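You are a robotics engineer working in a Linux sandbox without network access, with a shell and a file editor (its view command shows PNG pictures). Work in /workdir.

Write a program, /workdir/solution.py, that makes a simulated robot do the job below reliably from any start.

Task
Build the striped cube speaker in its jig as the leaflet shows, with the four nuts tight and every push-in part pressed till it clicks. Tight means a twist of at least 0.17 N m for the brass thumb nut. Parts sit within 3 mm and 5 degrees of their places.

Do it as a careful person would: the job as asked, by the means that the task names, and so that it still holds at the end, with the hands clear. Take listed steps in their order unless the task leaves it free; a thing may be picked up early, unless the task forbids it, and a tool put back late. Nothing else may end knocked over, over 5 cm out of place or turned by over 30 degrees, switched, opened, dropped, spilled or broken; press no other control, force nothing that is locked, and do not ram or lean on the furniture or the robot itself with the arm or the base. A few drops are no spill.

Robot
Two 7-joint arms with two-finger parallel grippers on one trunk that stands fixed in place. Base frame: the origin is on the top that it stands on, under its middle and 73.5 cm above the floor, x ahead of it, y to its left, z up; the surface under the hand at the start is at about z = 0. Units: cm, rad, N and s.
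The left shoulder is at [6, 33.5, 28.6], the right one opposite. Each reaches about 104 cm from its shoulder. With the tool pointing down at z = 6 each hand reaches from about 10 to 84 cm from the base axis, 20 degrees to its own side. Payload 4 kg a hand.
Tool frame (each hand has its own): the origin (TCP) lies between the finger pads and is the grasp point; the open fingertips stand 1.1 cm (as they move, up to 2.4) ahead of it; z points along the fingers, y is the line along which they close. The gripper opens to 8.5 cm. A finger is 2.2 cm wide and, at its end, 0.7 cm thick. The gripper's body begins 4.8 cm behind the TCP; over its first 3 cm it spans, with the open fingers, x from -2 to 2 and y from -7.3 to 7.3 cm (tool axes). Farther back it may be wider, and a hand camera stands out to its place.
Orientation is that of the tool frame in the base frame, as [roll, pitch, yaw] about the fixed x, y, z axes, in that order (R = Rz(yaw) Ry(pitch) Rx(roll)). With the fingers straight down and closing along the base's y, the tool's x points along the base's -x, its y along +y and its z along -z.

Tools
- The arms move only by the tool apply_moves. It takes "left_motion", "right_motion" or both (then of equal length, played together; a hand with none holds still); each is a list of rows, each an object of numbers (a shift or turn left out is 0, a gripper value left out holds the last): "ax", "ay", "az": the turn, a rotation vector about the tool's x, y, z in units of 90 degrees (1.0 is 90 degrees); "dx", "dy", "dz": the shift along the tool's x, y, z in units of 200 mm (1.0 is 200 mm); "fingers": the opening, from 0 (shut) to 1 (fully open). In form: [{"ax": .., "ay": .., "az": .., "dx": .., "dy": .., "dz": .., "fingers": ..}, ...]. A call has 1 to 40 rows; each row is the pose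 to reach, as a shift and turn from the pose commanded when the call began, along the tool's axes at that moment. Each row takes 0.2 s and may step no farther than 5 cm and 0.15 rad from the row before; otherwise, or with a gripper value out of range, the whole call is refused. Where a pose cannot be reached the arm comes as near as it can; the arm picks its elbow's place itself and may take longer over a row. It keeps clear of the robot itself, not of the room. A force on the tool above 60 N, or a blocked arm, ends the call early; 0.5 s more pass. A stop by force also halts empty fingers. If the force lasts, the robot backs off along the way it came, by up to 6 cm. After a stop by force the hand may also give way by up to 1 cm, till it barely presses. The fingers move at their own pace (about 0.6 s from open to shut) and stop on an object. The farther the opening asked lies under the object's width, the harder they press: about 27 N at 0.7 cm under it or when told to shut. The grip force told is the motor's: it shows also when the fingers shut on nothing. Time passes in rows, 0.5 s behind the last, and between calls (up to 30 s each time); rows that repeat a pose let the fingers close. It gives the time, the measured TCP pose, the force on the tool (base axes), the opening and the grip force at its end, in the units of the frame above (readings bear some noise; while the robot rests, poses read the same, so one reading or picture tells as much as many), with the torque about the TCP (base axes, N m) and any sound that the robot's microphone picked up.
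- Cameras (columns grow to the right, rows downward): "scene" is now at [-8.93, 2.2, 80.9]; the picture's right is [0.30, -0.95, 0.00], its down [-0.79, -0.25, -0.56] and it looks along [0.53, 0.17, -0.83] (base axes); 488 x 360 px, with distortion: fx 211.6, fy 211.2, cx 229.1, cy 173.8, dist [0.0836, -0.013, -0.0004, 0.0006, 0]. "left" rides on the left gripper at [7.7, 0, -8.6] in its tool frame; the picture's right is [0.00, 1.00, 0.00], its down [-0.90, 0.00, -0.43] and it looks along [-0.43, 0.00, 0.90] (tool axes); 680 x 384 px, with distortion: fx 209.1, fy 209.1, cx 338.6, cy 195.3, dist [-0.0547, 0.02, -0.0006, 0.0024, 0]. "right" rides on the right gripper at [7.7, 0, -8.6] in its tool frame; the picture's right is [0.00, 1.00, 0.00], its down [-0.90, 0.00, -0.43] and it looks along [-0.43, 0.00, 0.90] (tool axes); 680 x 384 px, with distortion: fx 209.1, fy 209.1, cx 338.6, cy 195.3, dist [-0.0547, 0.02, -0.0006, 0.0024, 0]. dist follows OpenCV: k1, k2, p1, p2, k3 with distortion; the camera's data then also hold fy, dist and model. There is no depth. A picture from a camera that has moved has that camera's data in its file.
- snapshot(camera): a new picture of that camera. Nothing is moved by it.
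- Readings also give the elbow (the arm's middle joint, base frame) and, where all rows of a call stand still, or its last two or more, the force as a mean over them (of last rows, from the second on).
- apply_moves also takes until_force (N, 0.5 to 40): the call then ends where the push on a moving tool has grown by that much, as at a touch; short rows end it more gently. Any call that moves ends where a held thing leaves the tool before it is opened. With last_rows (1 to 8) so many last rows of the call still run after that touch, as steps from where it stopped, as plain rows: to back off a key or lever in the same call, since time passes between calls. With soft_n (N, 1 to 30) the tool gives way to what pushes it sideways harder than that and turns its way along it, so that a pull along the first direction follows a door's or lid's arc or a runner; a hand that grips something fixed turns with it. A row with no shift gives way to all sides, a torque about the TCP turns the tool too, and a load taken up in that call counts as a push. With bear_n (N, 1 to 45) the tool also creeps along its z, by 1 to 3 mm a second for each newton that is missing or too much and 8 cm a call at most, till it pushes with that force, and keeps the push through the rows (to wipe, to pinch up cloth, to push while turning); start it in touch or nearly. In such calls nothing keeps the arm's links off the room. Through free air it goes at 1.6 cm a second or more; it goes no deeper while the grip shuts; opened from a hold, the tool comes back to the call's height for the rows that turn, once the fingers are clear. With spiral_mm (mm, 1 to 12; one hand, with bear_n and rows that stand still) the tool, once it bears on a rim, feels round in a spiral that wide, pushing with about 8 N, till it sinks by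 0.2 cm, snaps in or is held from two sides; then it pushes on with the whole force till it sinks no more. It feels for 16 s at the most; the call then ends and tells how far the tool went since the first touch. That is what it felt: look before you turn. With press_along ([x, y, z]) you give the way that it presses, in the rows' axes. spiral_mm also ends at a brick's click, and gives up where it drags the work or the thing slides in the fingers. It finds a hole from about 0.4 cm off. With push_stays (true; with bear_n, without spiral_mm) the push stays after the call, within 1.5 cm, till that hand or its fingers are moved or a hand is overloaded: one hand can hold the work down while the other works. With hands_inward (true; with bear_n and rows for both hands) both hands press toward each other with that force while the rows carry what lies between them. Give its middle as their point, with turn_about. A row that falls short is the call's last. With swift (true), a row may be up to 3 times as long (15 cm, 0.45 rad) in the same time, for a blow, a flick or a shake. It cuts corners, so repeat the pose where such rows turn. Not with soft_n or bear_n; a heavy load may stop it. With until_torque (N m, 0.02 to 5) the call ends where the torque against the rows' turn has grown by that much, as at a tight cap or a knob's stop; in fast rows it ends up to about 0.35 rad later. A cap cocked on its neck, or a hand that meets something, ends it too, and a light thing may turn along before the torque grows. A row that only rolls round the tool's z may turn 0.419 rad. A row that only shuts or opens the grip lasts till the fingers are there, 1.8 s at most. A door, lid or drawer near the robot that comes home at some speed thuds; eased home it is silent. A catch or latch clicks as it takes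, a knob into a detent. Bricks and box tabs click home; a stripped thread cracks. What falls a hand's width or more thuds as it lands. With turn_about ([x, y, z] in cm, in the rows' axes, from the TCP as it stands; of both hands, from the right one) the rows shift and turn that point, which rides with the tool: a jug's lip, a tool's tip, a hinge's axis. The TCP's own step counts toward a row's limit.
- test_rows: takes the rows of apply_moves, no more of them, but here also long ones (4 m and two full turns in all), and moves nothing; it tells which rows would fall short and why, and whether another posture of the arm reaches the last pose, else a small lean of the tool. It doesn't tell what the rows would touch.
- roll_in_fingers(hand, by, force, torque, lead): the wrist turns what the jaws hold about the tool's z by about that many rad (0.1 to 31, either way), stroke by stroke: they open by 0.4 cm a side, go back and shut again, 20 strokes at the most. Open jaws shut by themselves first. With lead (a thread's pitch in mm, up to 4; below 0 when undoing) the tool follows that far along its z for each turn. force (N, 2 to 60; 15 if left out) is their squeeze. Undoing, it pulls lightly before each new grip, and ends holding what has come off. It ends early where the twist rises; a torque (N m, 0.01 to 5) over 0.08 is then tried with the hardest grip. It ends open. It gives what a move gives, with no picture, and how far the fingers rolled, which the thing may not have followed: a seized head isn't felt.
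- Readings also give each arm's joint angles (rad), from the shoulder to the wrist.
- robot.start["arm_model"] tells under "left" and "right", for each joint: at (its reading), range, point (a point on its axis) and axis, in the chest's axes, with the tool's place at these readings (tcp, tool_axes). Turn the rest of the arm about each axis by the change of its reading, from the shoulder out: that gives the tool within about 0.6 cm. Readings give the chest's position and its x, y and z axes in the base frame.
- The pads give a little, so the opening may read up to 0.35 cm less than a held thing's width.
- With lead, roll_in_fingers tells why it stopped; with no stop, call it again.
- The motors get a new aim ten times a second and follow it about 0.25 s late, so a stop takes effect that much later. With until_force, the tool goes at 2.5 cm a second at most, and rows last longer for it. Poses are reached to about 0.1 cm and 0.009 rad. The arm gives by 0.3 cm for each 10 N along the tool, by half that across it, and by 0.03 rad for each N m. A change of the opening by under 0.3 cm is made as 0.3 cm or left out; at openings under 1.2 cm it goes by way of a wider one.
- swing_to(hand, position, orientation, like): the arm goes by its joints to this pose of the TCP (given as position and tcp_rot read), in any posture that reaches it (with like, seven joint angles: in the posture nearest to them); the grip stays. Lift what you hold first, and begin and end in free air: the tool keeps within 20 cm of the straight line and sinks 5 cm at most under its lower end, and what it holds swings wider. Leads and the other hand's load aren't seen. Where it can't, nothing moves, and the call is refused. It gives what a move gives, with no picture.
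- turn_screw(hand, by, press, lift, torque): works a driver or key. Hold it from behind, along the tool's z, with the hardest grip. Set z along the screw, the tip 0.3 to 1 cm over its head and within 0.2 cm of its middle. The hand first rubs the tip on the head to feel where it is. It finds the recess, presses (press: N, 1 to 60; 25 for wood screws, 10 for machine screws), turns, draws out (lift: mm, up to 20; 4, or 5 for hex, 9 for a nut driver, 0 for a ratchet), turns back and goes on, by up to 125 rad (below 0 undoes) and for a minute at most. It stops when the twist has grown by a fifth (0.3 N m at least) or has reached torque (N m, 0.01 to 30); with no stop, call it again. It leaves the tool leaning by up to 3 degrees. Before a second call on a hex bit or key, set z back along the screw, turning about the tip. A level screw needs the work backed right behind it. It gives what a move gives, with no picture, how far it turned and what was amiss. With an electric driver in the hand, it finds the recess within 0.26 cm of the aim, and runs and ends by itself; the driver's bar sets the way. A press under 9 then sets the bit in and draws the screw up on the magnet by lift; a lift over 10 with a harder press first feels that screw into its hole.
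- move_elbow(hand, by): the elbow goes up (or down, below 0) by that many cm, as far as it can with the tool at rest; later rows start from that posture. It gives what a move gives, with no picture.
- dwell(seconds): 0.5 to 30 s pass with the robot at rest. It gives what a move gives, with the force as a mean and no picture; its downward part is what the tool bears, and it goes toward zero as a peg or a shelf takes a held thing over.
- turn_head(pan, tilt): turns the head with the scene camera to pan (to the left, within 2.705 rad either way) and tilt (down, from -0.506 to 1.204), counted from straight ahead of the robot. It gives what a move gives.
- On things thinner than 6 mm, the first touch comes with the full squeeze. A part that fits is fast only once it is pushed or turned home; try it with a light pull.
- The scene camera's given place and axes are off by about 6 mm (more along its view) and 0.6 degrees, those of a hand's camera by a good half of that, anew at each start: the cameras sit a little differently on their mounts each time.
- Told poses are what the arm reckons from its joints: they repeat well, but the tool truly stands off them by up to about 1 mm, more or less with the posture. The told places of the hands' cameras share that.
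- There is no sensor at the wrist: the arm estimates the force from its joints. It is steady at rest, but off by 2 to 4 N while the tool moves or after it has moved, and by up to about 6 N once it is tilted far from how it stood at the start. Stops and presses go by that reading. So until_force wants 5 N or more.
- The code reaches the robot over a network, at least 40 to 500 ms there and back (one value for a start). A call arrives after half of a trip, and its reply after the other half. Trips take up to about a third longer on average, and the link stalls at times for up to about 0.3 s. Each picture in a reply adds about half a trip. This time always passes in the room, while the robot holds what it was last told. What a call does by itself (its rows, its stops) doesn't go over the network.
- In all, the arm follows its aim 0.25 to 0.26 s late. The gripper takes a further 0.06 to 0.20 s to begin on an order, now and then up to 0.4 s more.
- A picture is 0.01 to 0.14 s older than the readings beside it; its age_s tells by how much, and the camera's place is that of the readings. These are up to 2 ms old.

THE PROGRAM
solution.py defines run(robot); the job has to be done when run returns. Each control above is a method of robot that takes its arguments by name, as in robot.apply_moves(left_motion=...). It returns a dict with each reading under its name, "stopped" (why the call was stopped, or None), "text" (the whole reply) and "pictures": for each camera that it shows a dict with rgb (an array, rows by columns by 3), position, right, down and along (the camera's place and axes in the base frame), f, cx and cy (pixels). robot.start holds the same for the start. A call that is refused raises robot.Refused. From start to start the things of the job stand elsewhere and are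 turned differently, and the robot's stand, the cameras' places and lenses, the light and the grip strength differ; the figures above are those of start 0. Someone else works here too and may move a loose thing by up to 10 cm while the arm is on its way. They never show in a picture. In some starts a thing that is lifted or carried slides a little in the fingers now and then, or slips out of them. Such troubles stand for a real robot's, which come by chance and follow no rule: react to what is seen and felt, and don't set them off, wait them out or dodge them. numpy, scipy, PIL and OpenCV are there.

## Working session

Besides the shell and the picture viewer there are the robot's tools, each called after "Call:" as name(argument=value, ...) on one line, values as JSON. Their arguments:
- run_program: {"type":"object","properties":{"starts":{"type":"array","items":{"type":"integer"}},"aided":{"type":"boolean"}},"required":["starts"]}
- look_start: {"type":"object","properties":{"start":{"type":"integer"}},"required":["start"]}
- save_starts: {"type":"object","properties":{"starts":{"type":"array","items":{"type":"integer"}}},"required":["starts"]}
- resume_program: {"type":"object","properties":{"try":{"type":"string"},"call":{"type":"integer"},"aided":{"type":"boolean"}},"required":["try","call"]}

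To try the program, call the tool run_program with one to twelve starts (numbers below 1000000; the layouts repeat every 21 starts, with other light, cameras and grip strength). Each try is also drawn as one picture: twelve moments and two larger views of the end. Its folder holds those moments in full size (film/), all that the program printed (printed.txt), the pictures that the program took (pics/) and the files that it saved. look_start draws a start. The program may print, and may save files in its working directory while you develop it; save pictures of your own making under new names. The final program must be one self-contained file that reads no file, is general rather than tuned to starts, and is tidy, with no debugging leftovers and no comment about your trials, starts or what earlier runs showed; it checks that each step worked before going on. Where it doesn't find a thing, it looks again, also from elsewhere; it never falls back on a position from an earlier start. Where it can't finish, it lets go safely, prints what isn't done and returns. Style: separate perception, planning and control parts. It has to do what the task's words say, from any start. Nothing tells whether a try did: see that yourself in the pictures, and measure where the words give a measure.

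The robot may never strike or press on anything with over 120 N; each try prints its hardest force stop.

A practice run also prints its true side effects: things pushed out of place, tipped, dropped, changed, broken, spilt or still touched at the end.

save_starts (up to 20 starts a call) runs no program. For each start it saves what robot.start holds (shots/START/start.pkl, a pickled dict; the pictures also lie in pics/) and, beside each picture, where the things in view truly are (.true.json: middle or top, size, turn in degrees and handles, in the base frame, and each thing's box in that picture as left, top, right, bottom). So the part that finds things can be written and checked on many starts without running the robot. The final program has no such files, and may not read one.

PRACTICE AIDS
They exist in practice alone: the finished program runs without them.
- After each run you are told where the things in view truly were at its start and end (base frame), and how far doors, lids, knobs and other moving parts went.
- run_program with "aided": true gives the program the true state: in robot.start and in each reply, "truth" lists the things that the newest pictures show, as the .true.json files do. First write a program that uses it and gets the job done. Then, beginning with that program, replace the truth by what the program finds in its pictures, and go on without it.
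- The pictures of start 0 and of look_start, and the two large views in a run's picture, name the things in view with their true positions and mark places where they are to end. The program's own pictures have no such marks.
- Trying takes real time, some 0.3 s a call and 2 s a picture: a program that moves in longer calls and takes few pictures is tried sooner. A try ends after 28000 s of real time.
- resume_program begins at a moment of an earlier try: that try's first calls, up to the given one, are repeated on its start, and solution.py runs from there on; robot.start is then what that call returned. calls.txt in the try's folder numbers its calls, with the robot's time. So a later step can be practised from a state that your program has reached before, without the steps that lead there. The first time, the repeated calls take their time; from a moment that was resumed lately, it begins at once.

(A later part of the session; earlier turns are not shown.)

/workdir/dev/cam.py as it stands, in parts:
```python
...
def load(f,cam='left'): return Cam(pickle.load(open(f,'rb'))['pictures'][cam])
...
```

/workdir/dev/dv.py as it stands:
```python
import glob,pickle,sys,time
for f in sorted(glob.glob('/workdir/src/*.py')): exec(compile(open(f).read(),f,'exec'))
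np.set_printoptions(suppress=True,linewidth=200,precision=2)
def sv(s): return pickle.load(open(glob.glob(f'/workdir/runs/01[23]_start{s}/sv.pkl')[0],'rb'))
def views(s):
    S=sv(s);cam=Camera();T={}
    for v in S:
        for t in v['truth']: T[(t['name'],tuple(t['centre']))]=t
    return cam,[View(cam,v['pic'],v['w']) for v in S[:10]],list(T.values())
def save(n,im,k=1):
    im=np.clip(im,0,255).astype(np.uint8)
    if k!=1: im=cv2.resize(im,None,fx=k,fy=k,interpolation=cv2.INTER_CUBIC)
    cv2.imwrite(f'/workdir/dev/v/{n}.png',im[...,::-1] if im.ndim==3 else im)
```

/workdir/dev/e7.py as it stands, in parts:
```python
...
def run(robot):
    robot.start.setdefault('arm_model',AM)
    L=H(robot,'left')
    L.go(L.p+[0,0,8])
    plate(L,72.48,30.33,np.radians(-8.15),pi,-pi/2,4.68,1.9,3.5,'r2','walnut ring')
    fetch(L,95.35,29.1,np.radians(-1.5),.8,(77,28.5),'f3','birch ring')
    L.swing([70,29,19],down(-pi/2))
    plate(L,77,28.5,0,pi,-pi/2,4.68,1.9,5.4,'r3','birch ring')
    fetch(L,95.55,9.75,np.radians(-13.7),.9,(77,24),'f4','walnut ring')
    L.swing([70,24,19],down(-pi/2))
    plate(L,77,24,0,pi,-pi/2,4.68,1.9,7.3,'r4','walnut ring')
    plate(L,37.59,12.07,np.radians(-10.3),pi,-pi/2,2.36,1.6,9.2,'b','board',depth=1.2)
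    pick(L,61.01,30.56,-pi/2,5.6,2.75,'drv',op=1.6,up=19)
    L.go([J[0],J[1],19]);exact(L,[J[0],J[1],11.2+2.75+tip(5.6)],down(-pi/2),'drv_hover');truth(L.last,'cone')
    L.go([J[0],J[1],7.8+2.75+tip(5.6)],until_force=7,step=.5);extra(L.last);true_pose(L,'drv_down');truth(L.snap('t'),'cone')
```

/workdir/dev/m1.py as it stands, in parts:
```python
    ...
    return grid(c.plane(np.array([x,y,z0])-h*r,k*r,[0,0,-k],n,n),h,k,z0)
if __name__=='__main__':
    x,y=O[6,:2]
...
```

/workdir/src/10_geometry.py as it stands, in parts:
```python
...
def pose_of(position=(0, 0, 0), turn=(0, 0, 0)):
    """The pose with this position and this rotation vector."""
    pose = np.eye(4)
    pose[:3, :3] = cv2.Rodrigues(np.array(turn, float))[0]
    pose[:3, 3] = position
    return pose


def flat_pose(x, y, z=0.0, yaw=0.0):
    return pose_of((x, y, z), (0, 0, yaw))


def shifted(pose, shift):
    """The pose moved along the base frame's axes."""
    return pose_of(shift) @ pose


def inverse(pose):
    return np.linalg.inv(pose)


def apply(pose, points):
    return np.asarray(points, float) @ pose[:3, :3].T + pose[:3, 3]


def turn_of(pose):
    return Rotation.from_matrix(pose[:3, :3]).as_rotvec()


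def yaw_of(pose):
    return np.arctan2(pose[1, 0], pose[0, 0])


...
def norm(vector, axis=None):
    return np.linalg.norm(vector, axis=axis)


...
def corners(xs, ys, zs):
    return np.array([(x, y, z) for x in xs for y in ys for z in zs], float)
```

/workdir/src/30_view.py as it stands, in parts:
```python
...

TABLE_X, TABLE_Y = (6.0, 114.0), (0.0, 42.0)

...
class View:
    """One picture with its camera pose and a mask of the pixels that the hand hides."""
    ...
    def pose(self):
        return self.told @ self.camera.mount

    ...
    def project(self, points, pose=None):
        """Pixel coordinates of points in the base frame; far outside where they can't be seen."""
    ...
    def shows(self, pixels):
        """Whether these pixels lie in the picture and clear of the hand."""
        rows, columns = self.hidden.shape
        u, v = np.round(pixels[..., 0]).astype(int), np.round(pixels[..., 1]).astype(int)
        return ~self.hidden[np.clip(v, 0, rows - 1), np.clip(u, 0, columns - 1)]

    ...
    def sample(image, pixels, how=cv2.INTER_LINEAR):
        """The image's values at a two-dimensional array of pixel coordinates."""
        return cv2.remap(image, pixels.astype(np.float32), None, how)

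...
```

```bash
cd /workdir; cat > src/20_parts.py <<'EOF'
# ======================================================================================
# The parts of the kit.  A part's frame lies in the middle of its underside, z up.
# ======================================================================================

HALF_PLATE = 6.0
ROD_SPOTS = [(-4.6, 4.6), (4.6, 4.6), (-4.6, -4.6), (4.6, -4.6)]
ROD_TOP = 12.9
PIN_SPOTS = [(-4.6, 0), (4.6, 0), (0, 4.6)]
JIG_HALF, JIG_HEIGHT = 7.7, 0.9


def circle(radius, z, at=(0, 0), underside=False):
    """Edge points as rows of position, direction and the normal of the face that shows them."""
    count = int(12 + 16 * radius ** 0.7)
    angles = np.arange(count) * 2 * PI / count
    out = np.stack([np.cos(angles), np.sin(angles), 0 * angles], 1)
    return np.hstack([(*at, z) + radius * out, np.cross(UP, out), out if underside else UP + 0 * out])


def rectangle(half_x, half_y, z, at=(0, 0), rounding=0.15, underside=False):
    rows = []
    for out, depth, length in (((1, 0, 0), half_x, half_y), ((-1, 0, 0), half_x, half_y),
                               ((0, 1, 0), half_y, half_x), ((0, -1, 0), half_y, half_x)):
        along = np.cross(UP, out)
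        for step in np.linspace(rounding - length, length - rounding, int(3 + 3.5 * length)):
            point = np.array([*at, z]) + depth * np.array(out) + step * along
            rows.append([*point, *along, *(out if underside else UP)])
    return np.array(rows)


def cylinder(radius, top, bottom=0.0):
    return np.vstack([circle(radius, top), circle(radius, bottom, underside=True)])


def band(inner, outer):
    return lambda x, y: (np.hypot(x, y) >= inner) & (np.hypot(x, y) <= outer)


def patch(half_x, half_y, hole=0.0):
    return lambda x, y: (abs(x) <= half_x) & (abs(y) <= half_y) & (np.hypot(x, y) >= hole)


def border(half_x, half_y, width=0.5):
    return lambda x, y: patch(half_x + width, half_y + width)(x, y) & ~patch(half_x, half_y)(x, y)


@dataclass(eq=False)
class Kind:
    """half: half its length and width.  period: the turn that leaves it the same, 0 if round.
    looks: (region, tone, present) of its top face.  It is gripped across `width`, with the
    fingertips `tip_height` above its underside.  A plate has a `hole` and is held by its wall."""
    name: str
    height: float
    half: tuple
    period: float
    edges: np.ndarray
    looks: list
    width: float = 0.0
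    tip_height: float = 0.0
    hole: float = 0.0

    @property
    def radius(self):
        return float(np.hypot(*self.half)) if self.period else self.half[0]


def plate_edges(height):
    return np.vstack([rectangle(HALF_PLATE, HALF_PLATE, height, rounding=0.7),
                      rectangle(HALF_PLATE, HALF_PLATE, 0, rounding=0.7, underside=True)[::2]])


def plate(name, wood, height, hole, tip_height, period=PI / 2, extras=()):
    edges = [plate_edges(height), circle(hole, height), *extras]
    edges += [circle(0.34, height, spot)[::2] for spot in ROD_SPOTS]
    looks = [(patch(5.8, 5.8, hole + 0.2), wood, True), (band(hole + 0.2, hole + 1.2), wood, True),
             (band(hole - 1.5, hole - 0.3), wood, False), (border(6.2, 6.2), wood, False)]
    return Kind(name, height, (HALF_PLATE, HALF_PLATE), period, np.vstack(edges), looks,
                HALF_PLATE - hole, tip_height, hole)


def disc(name, radius, height, edges, looks, tip_height):
    looks = looks + [(band(radius + 0.2, radius + 0.6), "table", True)]
    return Kind(name, height, (radius, radius), 0.0, np.vstack(edges), looks, 2 * radius, tip_height)


BASE = Kind("base", 1.6, (HALF_PLATE, HALF_PLATE), 2 * PI,
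            np.vstack([rectangle(HALF_PLATE, HALF_PLATE, 1.6, rounding=0.7), rectangle(0.93, 2.53, 1.6, (2.6, 0)),
                       rectangle(1.03, 2.23, 1.6, (-2.6, 0)), circle(1.03, 1.6, (0, -2.6)),
                       circle(0.4, 3.15, (0, 2.3))]),
            [(patch(5.8, 5.8), "walnut", True), (border(6.2, 6.2), "walnut", False),
             (lambda x, y: border(6.2, 6.2, 1.2)(x, y) & (np.minimum(abs(x), abs(y)) > 4), "birch", True)])
BIRCH_RING = plate("birch ring", "birch", 1.9, 4.68, 0.6)
WALNUT_RING = plate("walnut ring", "walnut", 1.9, 4.68, 0.6)
BOARD = plate("driver board", "birch", 1.6, 2.36, 0.4)
FRONT = plate("front plate", "walnut", 1.2, 2.44, 0.3, 2 * PI,
              [circle(0.97, 1.2, (0, -4.5))] + [circle(0.3, 2.0, spot) for spot in PIN_SPOTS])
BATTERY = Kind("battery", 2.2, (0.9, 2.5), PI,
               np.vstack([rectangle(0.9, 2.5, 2.2, rounding=0.3), rectangle(0.9, 2.5, 0, rounding=0.3, underside=True)]),
               [(patch(0.8, 2.4), "blue", True), (border(1.1, 2.7), "blue", False)], 1.8, 1.0)
AMPLIFIER = Kind("amplifier", 2.2, (1.0, 2.2), PI,
                 np.vstack([rectangle(1.0, 1.5, 2.2), rectangle(1.0, 2.2, 0.65), rectangle(1.0, 2.2, 0, underside=True)]),
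                 [(patch(0.9, 1.4), "grey", True), (border(1.2, 1.7), "pale", False),
                  (patch(0.9, 1.4), "pale", True)], 2.0, 1.0)
PORT = disc("port tube", 1.0, 4.8, [cylinder(1.0, 4.8), circle(0.78, 4.8)], [(band(0.5, 1.0), "orange", True)], 3.0)
FELT = disc("felt damper", 1.37, 4.0, [cylinder(1.37, 4.0), circle(0.45, 4.0)],
            [(band(0.6, 1.25), "pale", True), (band(0, 0.3), "pale", False)], 2.2)
DRIVER = disc("cone driver", 2.8, 3.6, [cylinder(2.8, 3.6, 2.8), circle(2.32, 3.6)],
              [(band(0, 2.1), "pale", True), (band(2.45, 2.75), "pale", False)], 2.75)
GRILLE = disc("grille", 2.8, 1.2, [cylinder(2.8, 1.2, 0.4)], [(band(0, 2.6), "grey", True)], 0.5)
NUT = disc("thumb nut", 1.2, 1.4, [cylinder(1.2, 1.4), circle(0.31, 1.4)], [(band(0.5, 1.1), "brass", True)], 0.35)
KNOB = disc("knob", 1.0, 1.6, [circle(0.93, 1.6), circle(1.0, 0, underside=True)],
            [(band(0, 0.85), "grey", True), (band(0, 0.85), "pale", True)], 0.5)
BUTTON = disc("button", 0.75, 1.7, [cylinder(0.75, 1.7)], [(band(0, 0.65), "red", True)], 0.5)
TWEETER = disc("tweeter", 0.95, 1.4, [cylinder(0.95, 1.4), circle(0.74, 1.4)], [(band(0, 0.6), "orange", True)], 0.7)

KIT = {BASE: 1, BIRCH_RING: 2, WALNUT_RING: 2, BOARD: 1, FRONT: 1, DRIVER: 1, BATTERY: 1, PORT: 1, FELT: 1,
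       GRILLE: 1, NUT: 4, BUTTON: 1, TWEETER: 1, KNOB: 2, AMPLIFIER: 1}


@dataclass(eq=False)
class Part:
    kind: Kind
    pose: np.ndarray
    score: float = 0.0
EOF
cat > src/32_detect.py <<'EOF'
# ======================================================================================
# Perception: finding parts by the colours of their top faces, seen from above.
# ======================================================================================

CELL = 0.2
ANY = (-9, 9)
TONES = {  # ranges of lightness, redness and blueness
    "table": ((-1.2, 0.45), (-0.3, 0.11), (-0.3, 0.14)),
    "birch": ((0.17, 9), (0.27, 0.62), (-0.5, -0.03)),
    "walnut": ((-1.4, 0.2), (0.31, 0.85), (-0.6, 0.12)),
    "brass": (ANY, (0.15, 0.68), (-9, -0.28)),
    "orange": (ANY, (0.62, 9), (-9, -0.1)),
    "red": (ANY, (0.9, 9), (-0.15, 9)),
    "blue": (ANY, (-9, 0.15), (0.24, 9)),
    "grey": (ANY, (0.11, 0.36), (-0.02, 0.35)),
    "pale": ((0.25, 9), (0.05, 0.38), (-0.04, 0.3)),
}


def likeness(tones, name):
    """From 0 to 1: how well each tone fits the named colour."""
    low, high = np.array(TONES[name], np.float32).T
    return np.clip(np.minimum(tones - low, high - tones) / (0.2, 0.08, 0.08) + 0.5, 0, 1).min(-1)


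class TopView:
    """The views laid over one another on level planes, so that top faces come out sharp."""

    def __init__(self, views, xs=TABLE_X, ys=TABLE_Y, floor=0.0):
        self.views, self.floor = views, floor
        self.x, self.y = np.meshgrid(np.arange(*xs, CELL), np.arange(*ys, CELL))
        self.layers, self.maps = {}, {}

    def layer(self, z):
        if z not in self.layers:
            points = np.stack([self.x, self.y, np.full_like(self.x, self.floor + z)], -1)
            self.layers[z] = []
            for view in self.views:
                pixels, sight = view.project(points), view.eye - points
                distance = norm(sight, -1)
                weight = view.shows(pixels) * np.clip(sight[..., 2] / distance - 0.5, 0, 1) * (25 / distance) ** 2
                self.layers[z].append((view.sample(view.tone, pixels), weight.astype(np.float32)))
        return self.layers[z]

    def share(self, z, tone):
        """The share of the views in which each cell has that colour; and whether it is seen."""
        if (z, tone) not in self.maps:
            total = sum(weight for _, weight in self.layer(z))
            hits = sum(likeness(tones, tone) * weight for tones, weight in self.layer(z))
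            self.maps[z, tone] = (hits / (total + 1e-9)).astype(np.float32), (total > 0.01).astype(np.float32)
        return self.maps[z, tone]

    def scores(self, kind):
        """For each cell the best score of the kind standing there, and its yaw."""
        span = np.arange(-np.ceil((kind.radius + 2.2) / CELL), np.ceil((kind.radius + 2.2) / CELL) + 1) * CELL
        x, y = np.meshgrid(span, span)
        yaws = np.arange(-0.5, 0.5, 1 / 16) * min(kind.period, PI / 2 if kind.half[0] == kind.half[1] else PI)
        best, best_yaw = np.zeros(self.x.shape), np.zeros(self.x.shape)
        for yaw in yaws if kind.period else [0.0]:
            score = np.ones(self.x.shape)
            for region, tone, present in kind.looks:
                kernel = region(x * np.cos(yaw) + y * np.sin(yaw), y * np.cos(yaw) - x * np.sin(yaw)).astype(np.float32)
                kernel /= kernel.sum()
                share, seen = self.share(kind.height, tone)
                hits, seen = (cv2.filter2D(layer, -1, kernel, borderType=cv2.BORDER_CONSTANT) for layer in (share, seen))
                mean = np.clip((hits if present else seen - hits) / np.maximum(seen, 0.6), 0, 1)
                score *= np.sqrt(mean) if tone == "table" else mean
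            best_yaw[score > best] = yaw
            best = np.maximum(best, score)
        return best, best_yaw

    def covered(self, part, margin):
        local = apply(inverse(part.pose), np.stack([self.x, self.y, 0 * self.x], -1))
        return outline_distance(part.kind, local) < margin

    def find(self, kind, count, others=(), least=0.15):
        """The best places for up to `count` parts of this kind, clear of the other parts."""
        score, yaw = self.scores(kind)
        found = []
        for part in others:
            score[self.covered(part, 0.7 * min(kind.half))] = 0
        while len(found) < count and score.max() > least:
            cell = np.unravel_index(score.argmax(), score.shape)
            found.append(Part(kind, flat_pose(self.x[cell], self.y[cell], self.floor, yaw[cell]), score[cell]))
            score[self.covered(found[-1], 0.7 * min(kind.half))] = 0
        return found


def outline_distance(kind, local):
    """Level distance from points in a part's frame to its outline, negative inside."""
    if not kind.period:
        return norm(local[..., :2], -1) - kind.radius
    beyond = abs(local[..., :2]) - kind.half
    return norm(np.maximum(beyond, 0), -1) + np.minimum(beyond.max(-1), 0)
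EOF
cat > src/34_fit.py <<'EOF'
# ======================================================================================
# Perception: exact poses, by fitting the parts' edges to the pictures.
# ======================================================================================

# How far a pose may be off beforehand: shifts along and turns about its own x, y, z.
LYING = (1.0, 1.0, 0.003, 0.0003, 0.0003, 0.3)
FIXED = (1e-5,) * 6
LOOSE_MOUNT = (0.5, 0.5, 0.5, 0.01, 0.01, 0.01)


def visible_edges(view, edges, pose):
    """The edge points that face the camera: in space, in the picture, and their normals there."""
    points = apply(pose, edges[:, :3])
    pixels = view.project(points)
    sight = view.eye - points
    keep = view.shows(pixels) & (np.sum(edges[:, 6:] @ pose[:3, :3].T * sight, 1) > 0.12 * norm(sight, 1))
    points, pixels = points[keep], pixels[keep]
    along = view.project(points + 0.01 * edges[keep, 3:6] @ pose[:3, :3].T) - pixels
    return points, pixels, along[:, ::-1] * (1, -1) / (norm(along, 1)[:, None] + 1e-12)


def edge_offsets(view, pixels, normals, reach):
    """How far along each normal the picture has an edge, in pixels; NaN where it has none."""
    steps = np.arange(-reach - 1, reach + 1.01, 0.5)
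    profile = view.sample(view.rgb, pixels[:, None] + steps[:, None] * normals[:, None], cv2.INTER_CUBIC)
    slope, steps = norm(profile[:, 2:] - profile[:, :-2], 2), steps[2:-2]
    before, here, after = slope[:, :-2], slope[:, 1:-1], slope[:, 2:]
    merit = ((here >= after) & (here > before) & (here > 5)) * np.sqrt(here) * np.exp(-0.5 * (steps / reach) ** 2)
    pick = np.arange(len(pixels)), merit.argmax(1)
    bend = np.minimum(before[pick] - 2 * here[pick] + after[pick], -1e-6)
    return np.where(merit[pick] > 0, steps[pick[1]] + 0.25 * (before[pick] - after[pick]) / bend, np.nan)


def edge_equations(view, edges, pose, reach):
    """Weighted linear equations in a small move of the part (6) and of the camera mount (6)."""
    points, pixels, normals = visible_edges(view, edges, pose)
    if len(points) < 6:
        return np.zeros((0, 12)), np.zeros(0)
    offsets = np.nan_to_num(edge_offsets(view, pixels, normals, reach), nan=99.0)
    gradient = np.stack([np.sum((view.project(points + 0.01 * axis) - pixels) * normals, 1) / 0.01
                         for axis in np.eye(3)], 1)
    columns = []
    for frame, sign in ((pose, 1), (view.pose, -1)):
        columns += [sign * gradient @ frame[:3, :3], sign * np.cross(points - frame[:3, 3], gradient) @ frame[:3, :3]]
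    weights = (offsets < 99) / np.sqrt(1 + (offsets / (0.3 * reach)) ** 2) / 0.7
    return np.hstack(columns) * weights[:, None], offsets * weights


def fit_poses(parts, views, slack=LYING, reaches=(3, 2, 1.5, 1.5), mount_slack=FIXED):
    """Moves the parts, and the camera mount as far as it has slack, onto the edges in the views."""
    camera = views[0].camera
    stiffness = 1 / np.array([*slack] * len(parts) + [*mount_slack]) ** 2
    moved = np.zeros(len(stiffness))
    for reach in np.repeat(reaches, 2):
        normal, pull = np.diag(stiffness), -stiffness * moved
        for index, part in enumerate(parts):
            unknowns = np.r_[6 * index:6 * index + 6, -6:0]
            for view in views:
                rows, offsets = edge_equations(view, part.kind.edges, part.pose, reach)
                normal[np.ix_(unknowns, unknowns)] += rows.T @ rows
                pull[unknowns] += rows.T @ offsets
        step = np.linalg.solve(normal, pull)
        moved += step
        for part, move in zip(parts, step.reshape(-1, 6)):
            part.pose = part.pose @ pose_of(move[:3], move[3:])
        camera.mount = camera.mount @ pose_of(step[-6:-3], step[-3:])


def agreement(edges, pose, views, within=0.7):
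    """The share of the visible edge points that lie on an edge of the pictures."""
    hits = []
    for view in views:
        _, pixels, normals = visible_edges(view, edges, pose)
        if len(pixels):
            hits += list(abs(edge_offsets(view, pixels, normals, 1.5)) < within)
    return np.sum(hits) / max(len(hits), 0.25 * len(edges))
EOF
cat > dev/t1.py <<'EOF'
from dv import *
NM={'birch ring':'birch ring','walnut ring':'walnut ring','driver board':'birch driver board','front plate':'walnut front plate','battery':'battery pack','amplifier':'amplifier module','port tube':'port tube','felt damper':'felt damper','cone driver':'white cone driver','thumb nut':'brass thumb nut','tweeter':'copper dome tweeter'}
def err(p,T):
    c=[t for t in T if t['name']==NM.get(p.kind.name)]
    if not c: return None
    return min((p.pose[:2,3]-t['centre'][:2] for t in c),key=norm)
def draw(v,parts,k=2):
    im=cv2.resize(v.rgb,None,fx=k,fy=k,interpolation=cv2.INTER_CUBIC).clip(0,255).astype(np.uint8)
    for p in parts:
        for u in visible_edges(v,p.kind.edges,p.pose)[1]: cv2.circle(im,tuple(int(round(((a+.5)*k-.5)*16)) for a in u),12,(255,0,255),-1,cv2.LINE_AA,4)
    return im
if __name__=='__main__':
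  for s in map(int,sys.argv[1:]):
    t0=time.time();cam,V,T=views(s);tv=TopView(V);P=[]
    for k in list(KIT)[:5]: P+=tv.find(k,KIT[k],P)
    fit_poses(P,V,reaches=(8,6,4,3,2,1.5),mount_slack=LOOSE_MOUNT)
    print(s,'mount',cam.mount[:3,3],turn_of(cam.mount)*1000,'jig',P[0].pose[:2,3],round(yaw_of(P[0].pose),3),'agree',np.array([agreement(p.kind.edges,p.pose,V) for p in P]),'err',np.array([norm(err(p,T)) for p in P[1:]]))
    tv=TopView(V);o=[]
    for k in list(KIT)[5:]:
        f=tv.find(k,KIT[k]+1,P,.01);P+=f[:KIT[k]]
        e=[err(p,T) for p in f[:KIT[k]]]
        o.append(f"{k.name[:4]} {min(p.score for p in f[:KIT[k]]):.2f}/{f[KIT[k]].score if len(f)>KIT[k] else 0:.2f}"+(' BAD' if e[0] is not None and max(map(norm,e))>.5 else ''))
    print('     ',*o,round(time.time()-t0))
    pickle.dump((cam.mount,[(p.kind.name,p.pose) for p in P]),open(f'det{s}.pkl','wb'))
EOF
cd dev; python3 t1.py 0 1 2 3 4 5
```

```text
0 mount [ 0.06  0.16 -0.65] [-2.62 -1.41  5.21] jig [57.04 12.05] 0.001 agree [0.92 0.94 0.96 1.   0.98 0.95 0.96] err [0.13 0.11 0.09 0.06 0.08 0.04]
      cone 0.93/0.56 batt 0.84/0.36 port 0.60/0.26 felt 0.84/0.32 gril 0.96/0.75 thum 0.90/0.28 butt 0.53/0.20 twee 0.93/0.30 knob 0.98/0.77 ampl 0.76/0.76 BAD 8
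1 mount [ 0.11 -0.22 -0.63] [-0.38  8.86  1.22] jig [57.03 11.96] 0.0 agree [0.9  0.97 0.93 0.98 0.98 0.98 0.97] err [0.11 0.05 0.12 0.02 0.08 0.07]
      cone 0.95/0.56 batt 0.82/0.38 port 0.63/0.30 felt 0.84/0.33 gril 0.97/0.66 thum 0.88/0.27 butt 0.68/0.23 twee 0.95/0.26 knob 0.98/0.79 ampl 0.79/0.77 8
2 mount [-0.07  0.02  0.64] [  0.     1.34 -10.01] jig [57.01 11.99] 0.002 agree [0.9  0.91 0.9  0.95 0.97 0.99 0.94] err [0.09 0.08 0.04 0.08 0.07 0.13]
      cone 0.96/0.57 batt 0.83/0.38 port 0.62/0.25 felt 0.81/0.38 gril 0.85/0.66 thum 0.90/0.26 butt 0.75/0.23 twee 0.86/0.35 knob 0.82/0.76 ampl 0.66/0.63 BAD 8
3 mount [-0.03 -0.14 -1.03] [-2.05 -0.35  1.6 ] jig [61.88 12.11] -0.0 agree [0.9  0.98 0.98 0.99 0.97] err [0.18 0.17 0.21 0.1 ]
      cone 0.92/0.56 batt 0.79/0.33 port 0.59/0.23 felt 0.86/0.32 gril 0.91/0.63 thum 0.75/0.38 butt 0.70/0.18 twee 0.67/0.24 knob 0.96/0.84 ampl 0.79/0.67 BAD 8
4 mount [-0.69 -0.42 -0.03] [-0.28  1.42  0.53] jig [56.92 12.08] -0.001 agree [0.91 0.92 0.95 0.99 0.96 0.97 0.96] err [0.04 0.08 0.01 0.01 0.07 0.18]
      cone 0.96/0.57 batt 0.80/0.39 port 0.64/0.29 felt 0.80/0.30 gril 0.91/0.63 thum 0.88/0.28 butt 0.75/0.26 twee 0.93/0.24 knob 0.95/0.79 ampl 0.85/0.77 8
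5 mount [ 0.15 -0.2  -0.33] [ 0.41  2.79 -5.01] jig [57.01 12.  ] 0.002 agree [0.92 0.95 1.   0.96 0.97 0.96 0.97] err [0.06 0.09 0.08 0.03 0.02 0.06]
      cone 0.93/0.58 batt 0.86/0.36 port 0.61/0.26 felt 0.89/0.41 gril 0.97/0.66 thum 0.86/0.27 butt 0.44/0.21 twee 0.94/0.26 knob 0.98/0.82 ampl 0.82/0.78 8
```

```bash
cd /workdir/dev; cat > t2.py <<'EOF'
from t1 import *
def ortho(tv,z):
    pts=np.stack([tv.x,tv.y,np.full_like(tv.x,z)],-1);A=0;W=1e-9
    for v,(t,w) in zip(tv.views,tv.layer(z)): A=A+v.sample(v.rgb,v.project(pts))*w[...,None];W=W+w
    return A/W[...,None]
if __name__=='__main__':
    s=int(sys.argv[1]);cam,V,T=views(s);cam.mount=pickle.load(open(f'det{s}.pkl','rb'))[0];tv=TopView(V)
    g=lambda m:np.repeat(m[...,None]*255,3,2)[::-1]
    save('a',np.vstack([np.hstack([ortho(tv,1.9)[::-1],g(tv.share(1.9,'walnut')[0])]),np.hstack([g(tv.share(1.9,'birch')[0]),g(tv.share(1.9,'table')[0])]),np.hstack([g(tv.scores(KNOB)[0]),g(tv.scores(AMPLIFIER)[0])])]),1.3)
EOF
python3 t2.py 3
```

```text
(no output)
```

View /workdir/dev/v/a.png

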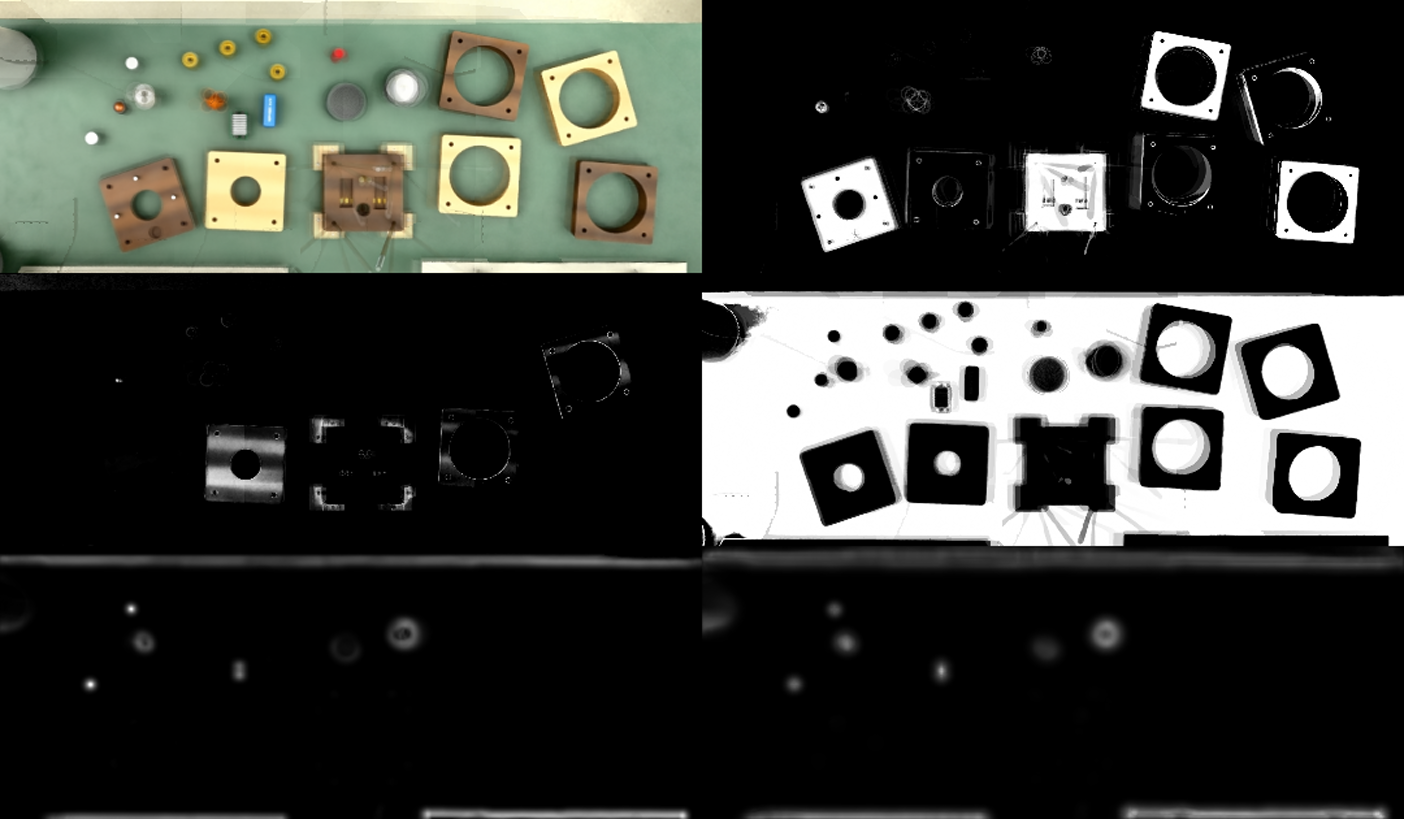

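```bash
cd /workdir; python3 - <<'EOF'
import re
def sub(f,a,b):
    s=open(f).read(); assert a in s,(f,a); open(f,'w').write(s.replace(a,b))
sub('src/32_detect.py','"birch": ((0.17, 9), (0.27, 0.62), (-0.5, -0.03))','"birch": ((0.15, 9), (0.1, 0.62), (-0.6, 0.1))')
sub('src/32_detect.py','score *= np.sqrt(mean) if tone == "table" else mean','score *= mean')
sub('src/20_parts.py','''(band(hole - 1.5, hole - 0.3), wood, False), (border(6.2, 6.2), wood, False)]''','''(band(0, hole - 0.6), "table", True), (border(6.2, 6.2), wood, False)]''')
sub('src/20_parts.py','''(border(1.2, 1.7), "pale", False),
                  (patch(0.9, 1.4), "pale", True)]''','''(patch(0.9, 1.4), "pale", True),
                  (border(1.2, 1.7), "pale", False), (border(1.3, 2.5), "table", True)]''')
sub('src/30_view.py','(6.0, 114.0), (0.0, 42.0)','(4.0, 116.0), (-2.0, 44.0)')
EOF
cat >> src/34_fit.py <<'EOF'


def settle_on_edges(part, views, span, step=0.12):
    """Tries all level shifts within the span and takes the one with most edge under the outline."""
    shifts = corners(*[np.arange(-span, span + step / 2, step)] * 2, [0])
    merit = np.zeros(len(shifts))
    for view in views:
        points, _, normals = visible_edges(view, part.kind.edges, part.pose)
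        if len(points):
            pixels = view.project(points + shifts[:, None])
            slope = norm(view.sample(view.rgb, pixels + 0.6 * normals) - view.sample(view.rgb, pixels - 0.6 * normals), 2)
            merit += np.sum(slope / (slope + 25), 1)
    part.pose = shifted(part.pose, shifts[merit.argmax()])


def refine_lying(part, views, span=0.6):
    """Fits a part that lies level, and returns how well the pictures then agree with it."""
    views = [view for view in views if off_plumb(view, part.pose) < 1.0]
    if not views:
        return 0.0
    turns = np.arange(4) * PI / 2 if part.kind.period == 2 * PI else [0.0]
    options = [Part(part.kind, part.pose @ flat_pose(0, 0, 0, turn)) for turn in turns]
    for option in options:
        settle_on_edges(option, views, span)
        fit_poses([option], views)
        option.score = agreement(part.kind.edges, option.pose, views)
    best = max(options, key=lambda option: option.score)
    part.pose = best.pose
    return best.score


def off_plumb(view, pose):
    sight = view.eye - pose[:3, 3]
    return np.arctan2(norm(sight[:2]), sight[2])


def recognise(top_view, kind, count, others):
    """Up to `count` parts of this kind for which both the colours and the edges fit."""
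    found = top_view.find(kind, count + 2, others)
    found = [part for rank, part in enumerate(found) if rank < count or part.score > 0.5 * found[count - 1].score]
    for part in found:
        edges = refine_lying(part, top_view.views)
        part.score *= edges * (edges > 0.5)
    return sorted((part for part in found if part.score > 0.1), key=lambda part: -part.score)[:count]
EOF
cd dev; python3 - <<'EOF'
s=open('t1.py').read()
s=s[:s.index("if __name__")]+'''if __name__=='__main__':
  for s in map(int,sys.argv[1:]):
    t0=time.time();cam,V,T=views(s);tv=TopView(V);P=[]
    for k in list(KIT)[:5]: P+=tv.find(k,KIT[k],P)
    fit_poses(P,V,reaches=(8,6,4,3),mount_slack=LOOSE_MOUNT)
    for p in P: refine_lying(p,V)
    fit_poses(P,V,reaches=(2,1.5),mount_slack=LOOSE_MOUNT)
    print(s,len(P),'jig',P[0].pose[:2,3],round(yaw_of(P[0].pose),3),'front',round(yaw_of(P[-1].pose),2),'minsc',round(min(p.score for p in P),2),'agree',round(min(agreement(p.kind.edges,p.pose,V) for p in P),2),'err',round(max(norm(err(p,T)) for p in P[1:]),2),end=' | ')
    tv=TopView(V);o=[]
    for k in list(KIT)[5:]:
        f=recognise(tv,k,KIT[k],P);P+=f
        e=[err(p,T) for p in f]
        o.append(f"{k.name[:4]} {min([p.score for p in f]+[1]):.2f}"+(' MISS' if len(f)<KIT[k] else ' BAD' if e[0] is not None and max(map(norm,e))>.25 else ''))
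    print(*o,round(time.time()-t0),flush=True)
    pickle.dump((cam.mount,[(p.kind.name,p.pose) for p in P]),open(f'det{s}.pkl','wb'))
'''
open('t1.py','w').write(s)
EOF
export OMP_NUM_THREADS=1 OPENBLAS_NUM_THREADS=1; (python3 t1.py 0 1 2 3 4 5 6 7 8 9 > o1.txt &  python3 t1.py 10 11 12 13 14 15 16 17 18 19 > o2.txt; wait); cat o1.txt o2.txt
```

```text
0 7 jig [57.04 12.05] 0.001 front 0.16 minsc 0.51 agree 0.92 err 0.13 | cone 0.72 batt 0.50 port 0.40 felt 0.67 gril 0.64 thum 0.57 butt 0.22 twee 0.61 knob 0.89 ampl 0.44 11
1 7 jig [57.03 11.96] 0.0 front -0.24 minsc 0.51 agree 0.9 err 0.12 | cone 0.74 batt 0.53 port 0.44 felt 0.68 gril 0.67 thum 0.58 butt 1.00 MISS twee 0.58 knob 0.91 ampl 0.46 11
2 7 jig [57.01 12.  ] 0.002 front -0.09 minsc 0.56 agree 0.9 err 0.12 | cone 0.82 batt 0.42 port 0.41 felt 0.59 gril 0.60 thum 0.58 butt 0.31 twee 0.49 knob 0.49 ampl 0.36 10
3 7 jig [61.89 12.11] -0.0 front 0.32 minsc 0.45 agree 0.9 err 0.21 | cone 0.77 batt 0.42 port 0.37 felt 0.63 gril 0.62 thum 0.52 butt 0.31 twee 0.41 knob 0.91 ampl 0.41 11
4 7 jig [56.92 12.08] -0.001 front 0.02 minsc 0.39 agree 0.91 err 0.18 | cone 0.76 batt 0.47 port 0.45 felt 0.56 gril 0.64 thum 0.57 butt 0.32 twee 0.63 knob 0.89 ampl 0.47 11
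5 7 jig [57.01 12.  ] 0.002 front -0.08 minsc 0.61 agree 0.92 err 0.09 | cone 0.79 batt 0.45 port 0.40 felt 0.77 gril 0.63 thum 0.59 butt 0.18 twee 0.61 knob 0.91 ampl 0.48 11
6 7 jig [56.99 12.  ] -0.0 front -0.2 minsc 0.59 agree 0.91 err 0.05 | cone 0.81 batt 0.42 port 0.45 felt 0.69 gril 0.67 thum 0.56 butt 0.37 twee 0.63 knob 0.93 ampl 0.21 11
7 7 jig [57.02 11.98] 0.001 front 0.15 minsc 0.61 agree 0.92 err 0.11 | cone 0.67 batt 0.53 port 0.38 felt 0.67 gril 0.66 thum 0.62 butt 0.26 twee 0.59 knob 0.87 ampl 0.49 11
8 7 jig [56.99 12.08] 0.003 front 0.36 minsc 0.16 agree 0.87 err 0.15 | cone 0.71 batt 0.44 port 0.32 felt 0.57 gril 0.61 thum 0.53 butt 0.30 twee 0.50 knob 0.53 ampl 0.36 12
9 7 jig [56.83 11.98] 0.001 front -0.03 minsc 0.53 agree 0.85 err 0.17 | cone 0.61 batt 0.56 port 0.28 felt 0.49 gril 0.54 thum 0.56 butt 1.00 MISS twee 0.48 knob 0.82 ampl 0.24 12
10 7 jig [57.   12.01] 0.002 front 0.11 minsc 0.52 agree 0.91 err 0.13 | cone 0.80 batt 0.44 port 0.44 felt 0.57 gril 0.76 thum 0.48 butt 0.33 twee 0.66 knob 0.54 MISS ampl 0.39 11
11 7 jig [56.96 11.93] -0.0 front 0.2 minsc 0.27 agree 0.91 err 0.1 | cone 0.80 batt 0.41 port 0.41 felt 0.54 gril 0.60 thum 0.49 butt 0.34 twee 0.25 knob 0.77 ampl 0.49 11
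12 7 jig [56.91 12.02] 0.001 front 0.25 minsc 0.68 agree 0.89 err 0.12 | cone 0.73 batt 0.63 port 0.38 felt 0.60 gril 0.57 thum 0.57 butt 1.00 MISS twee 0.50 knob 0.82 ampl 0.49 10
13 7 jig [61.98 11.9 ] 0.0 front -0.09 minsc 0.6 agree 0.89 err 0.11 | cone 0.70 batt 0.52 port 0.38 felt 0.72 gril 0.55 thum 0.56 butt 1.00 MISS twee 0.51 knob 0.91 ampl 0.25 11
14 7 jig [56.81 12.07] 0.0 front 0.09 minsc 0.56 agree 0.92 err 0.27 | cone 0.73 batt 0.45 port 0.41 felt 0.65 gril 0.68 thum 0.58 butt 0.33 twee 0.53 knob 0.92 MISS ampl 0.40 11
15 7 jig [61.96 12.02] -0.0 front -0.16 minsc 0.45 agree 0.92 err 0.11 | cone 0.75 batt 0.50 port 0.42 felt 0.72 gril 0.62 thum 0.60 butt 1.00 MISS twee 0.60 knob 0.87 ampl 0.32 11
16 7 jig [56.91 12.01] 0.0 front -0.09 minsc 0.61 agree 0.91 err 0.11 | cone 0.70 batt 0.55 port 0.37 felt 0.76 gril 0.61 thum 0.62 butt 1.00 MISS twee 0.56 knob 0.75 ampl 0.34 11
17 7 jig [67.02 12.19] 0.003 front 0.02 minsc 0.39 agree 0.9 err 0.28 | cone 0.75 batt 0.22 BAD port 0.46 felt 0.66 gril 0.64 thum 0.53 butt 0.32 twee 0.62 knob 0.89 ampl 0.35 11
18 7 jig [57.02 12.  ] 0.0 front -0.19 minsc 0.61 agree 0.91 err 0.11 | cone 0.71 batt 0.36 port 0.45 felt 0.76 gril 0.63 thum 0.55 butt 0.34 twee 0.59 knob 0.93 ampl 0.34 12
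19 7 jig [56.92 12.11] 0.001 front 0.05 minsc 0.48 agree 0.9 err 0.2 | cone 0.58 batt 0.49 port 0.46 felt 0.71 gril 0.54 thum 0.57 butt 1.00 MISS twee 0.51 knob 0.85 ampl 0.25 12
```

```bash
cd /workdir/dev; cat > t3.py <<'EOF'
from t2 import *
KN={k.name:k for k in KIT}
def loaded(s):
    cam,V,T=views(s);m,P=pickle.load(open(f'det{s}.pkl','rb'));cam.mount=m
    return cam,V,T,[Part(KN[n],p) for n,p in P]
if __name__=='__main__':
    o=[]
    for s in (0,1,3,9,12,13,16,19):
        cam,V,T,P=loaded(s);tv=TopView(V);b=tv.find(BUTTON,1,[],0.0)[0]
        a=np.array([v.sample(v.tone,v.project(apply(b.pose,[[0,0,1.7]]))[None])[0,0] for v in V if off_plumb(v,b.pose)<.8 and v.shows(v.project(apply(b.pose,[[0,0,1.7]])))[0]])
        print(s,b.pose[:2,3],round(b.score,2),a.min(0),a.max(0))
    for s in (10,14,17):
        cam,V,T,P=loaded(s);tv=TopView(V);im=ortho(tv,1.8)
        for p in P: cv2.circle(im,(int((p.pose[0,3]-4)/CELL),int((p.pose[1,3]+2)/CELL)),2,(255,0,255),-1)
        o.append(im[::-1,:400])
    save('a',np.hstack(o))
EOF
python3 t3.py
```

```text
0 [59.2 24.8] 0.42 [-0.4   0.79  0.15] [0.46 1.95 0.21]
1 [56.4 30.8] 0.54 [-0.66  0.88  0.1 ] [0.35 2.58 0.45]
3 [58.  33.8] 0.59 [-0.87  0.86 -0.01] [0.14 2.24 0.22]
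9 [52.  34.2] 0.56 [-0.63  1.66  0.2 ] [-0.04  2.79  0.64]
12 [55.8 35.8] 0.56 [-0.64  1.61  0.11] [-0.07  2.66  0.39]
13 [61.8 35.4] 0.56 [-0.56  1.62  0.1 ] [-0.18  2.03  0.26]
16 [57.6 36. ] 0.56 [-0.52  1.17  0.06] [0.18 2.24 0.18]
19 [54.2 34. ] 0.59 [-0.78  0.96  0.09] [0.31 2.4  0.41]
```

View /workdir/dev/v/a.png

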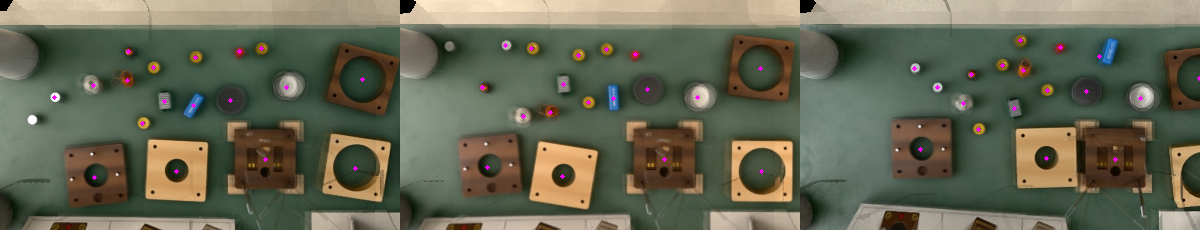

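```bash
cd /workdir/dev; cat > t4.py <<'EOF'
from t3 import *
def crop(v,p,k=6,h=26,dots=True):
    c=v.project(apply(p.pose,[[0,0,p.kind.height*.6]]))[0];d=norm(v.eye-p.pose[:3,3]);k=min(9,100/(max(p.kind.radius,p.kind.height/2)*1.25*209/d))
    M=np.array([[k,0,110-c[0]*k],[0,k,110-c[1]*k]]);im=cv2.warpAffine(v.rgb,M,(220,220),flags=cv2.INTER_CUBIC).clip(0,255).astype(np.uint8)
    if dots:
        for u in visible_edges(v,p.kind.edges,p.pose)[1]: cv2.circle(im,tuple(int(round(a*16)) for a in M@[*u,1]),16,(255,0,255) if p.kind.name!='button' else (0,255,255),-1,cv2.LINE_AA,4)
    return im
def close0():
    cam,V,T,P=loaded(0)
    C=[View(cam,pickle.load(open(f,'rb'))['pictures']['left'],8.5) for f in sorted(glob.glob('../runs/005_start0/g*.pkl'))]
    return cam,V,C,P
if __name__=='__main__':
    cam,V,C,P=close0();rows=[]
    for n in sys.argv[1:]:
        p=[p for p in P if p.kind.name.startswith(n)][0]
        c=[v for v in C if v.shows(v.project(apply(p.pose,circle(p.kind.radius,p.kind.height)[:,:3]))).all() and off_plumb(v,p.pose)<.9]
        c.sort(key=lambda v:norm(v.eye-p.pose[:3,3]));c=c[:3]
        r=[]
        for v in c:
            q=Part(p.kind,p.pose.copy());a=refine_lying(q,[v],.3);print(n,round(norm(v.eye-p.pose[:3,3])),(q.pose-p.pose)[:2,3],round(a,2),end=' | ');r+=[crop(v,q,dots=False),crop(v,q)]
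        print();rows.append(np.hstack(r+[np.zeros((220,220*(6-len(r)),3),np.uint8)]))
    save('a',np.vstack(rows))
EOF
python3 t4.py batt ampl butt twee knob thumb gril
```

```text
batt 19 [ 0.04 -0.03] 0.6 | batt 23 [-0.12 -0.21] 0.53 | batt 25 [-0.15  0.14] 0.84 | 
ampl 19 [-0.01 -0.04] 0.71 | ampl 20 [ 0.06 -0.08] 0.7 | ampl 20 [-0.01 -0.08] 0.82 | 
butt 21 [0.   0.21] 0.56 | butt 23 [-0.38  0.07] 0.78 | butt 23 [ 0.09 -0.38] 0.63 | 
twee 18 [-0.04 -0.04] 0.66 | twee 22 [ 0.03 -0.03] 0.68 | twee 25 [-0.07 -0.02] 0.74 | 
knob 12 [-0.03 -0.09] 0.9 | knob 18 [-0.   -0.01] 0.94 | knob 22 [-0.1  -0.02] 0.86 | 
thumb 14 [-0.   -0.01] 0.75 | thumb 18 [ 0.   -0.05] 0.46 | thumb 18 [ 0.03 -0.02] 0.46 | 
gril 19 [0.   0.11] 0.7 | gril 20 [ 0.12 -0.03] 0.66 | gril 23 [-0.05 -0.07] 0.48 | 
```

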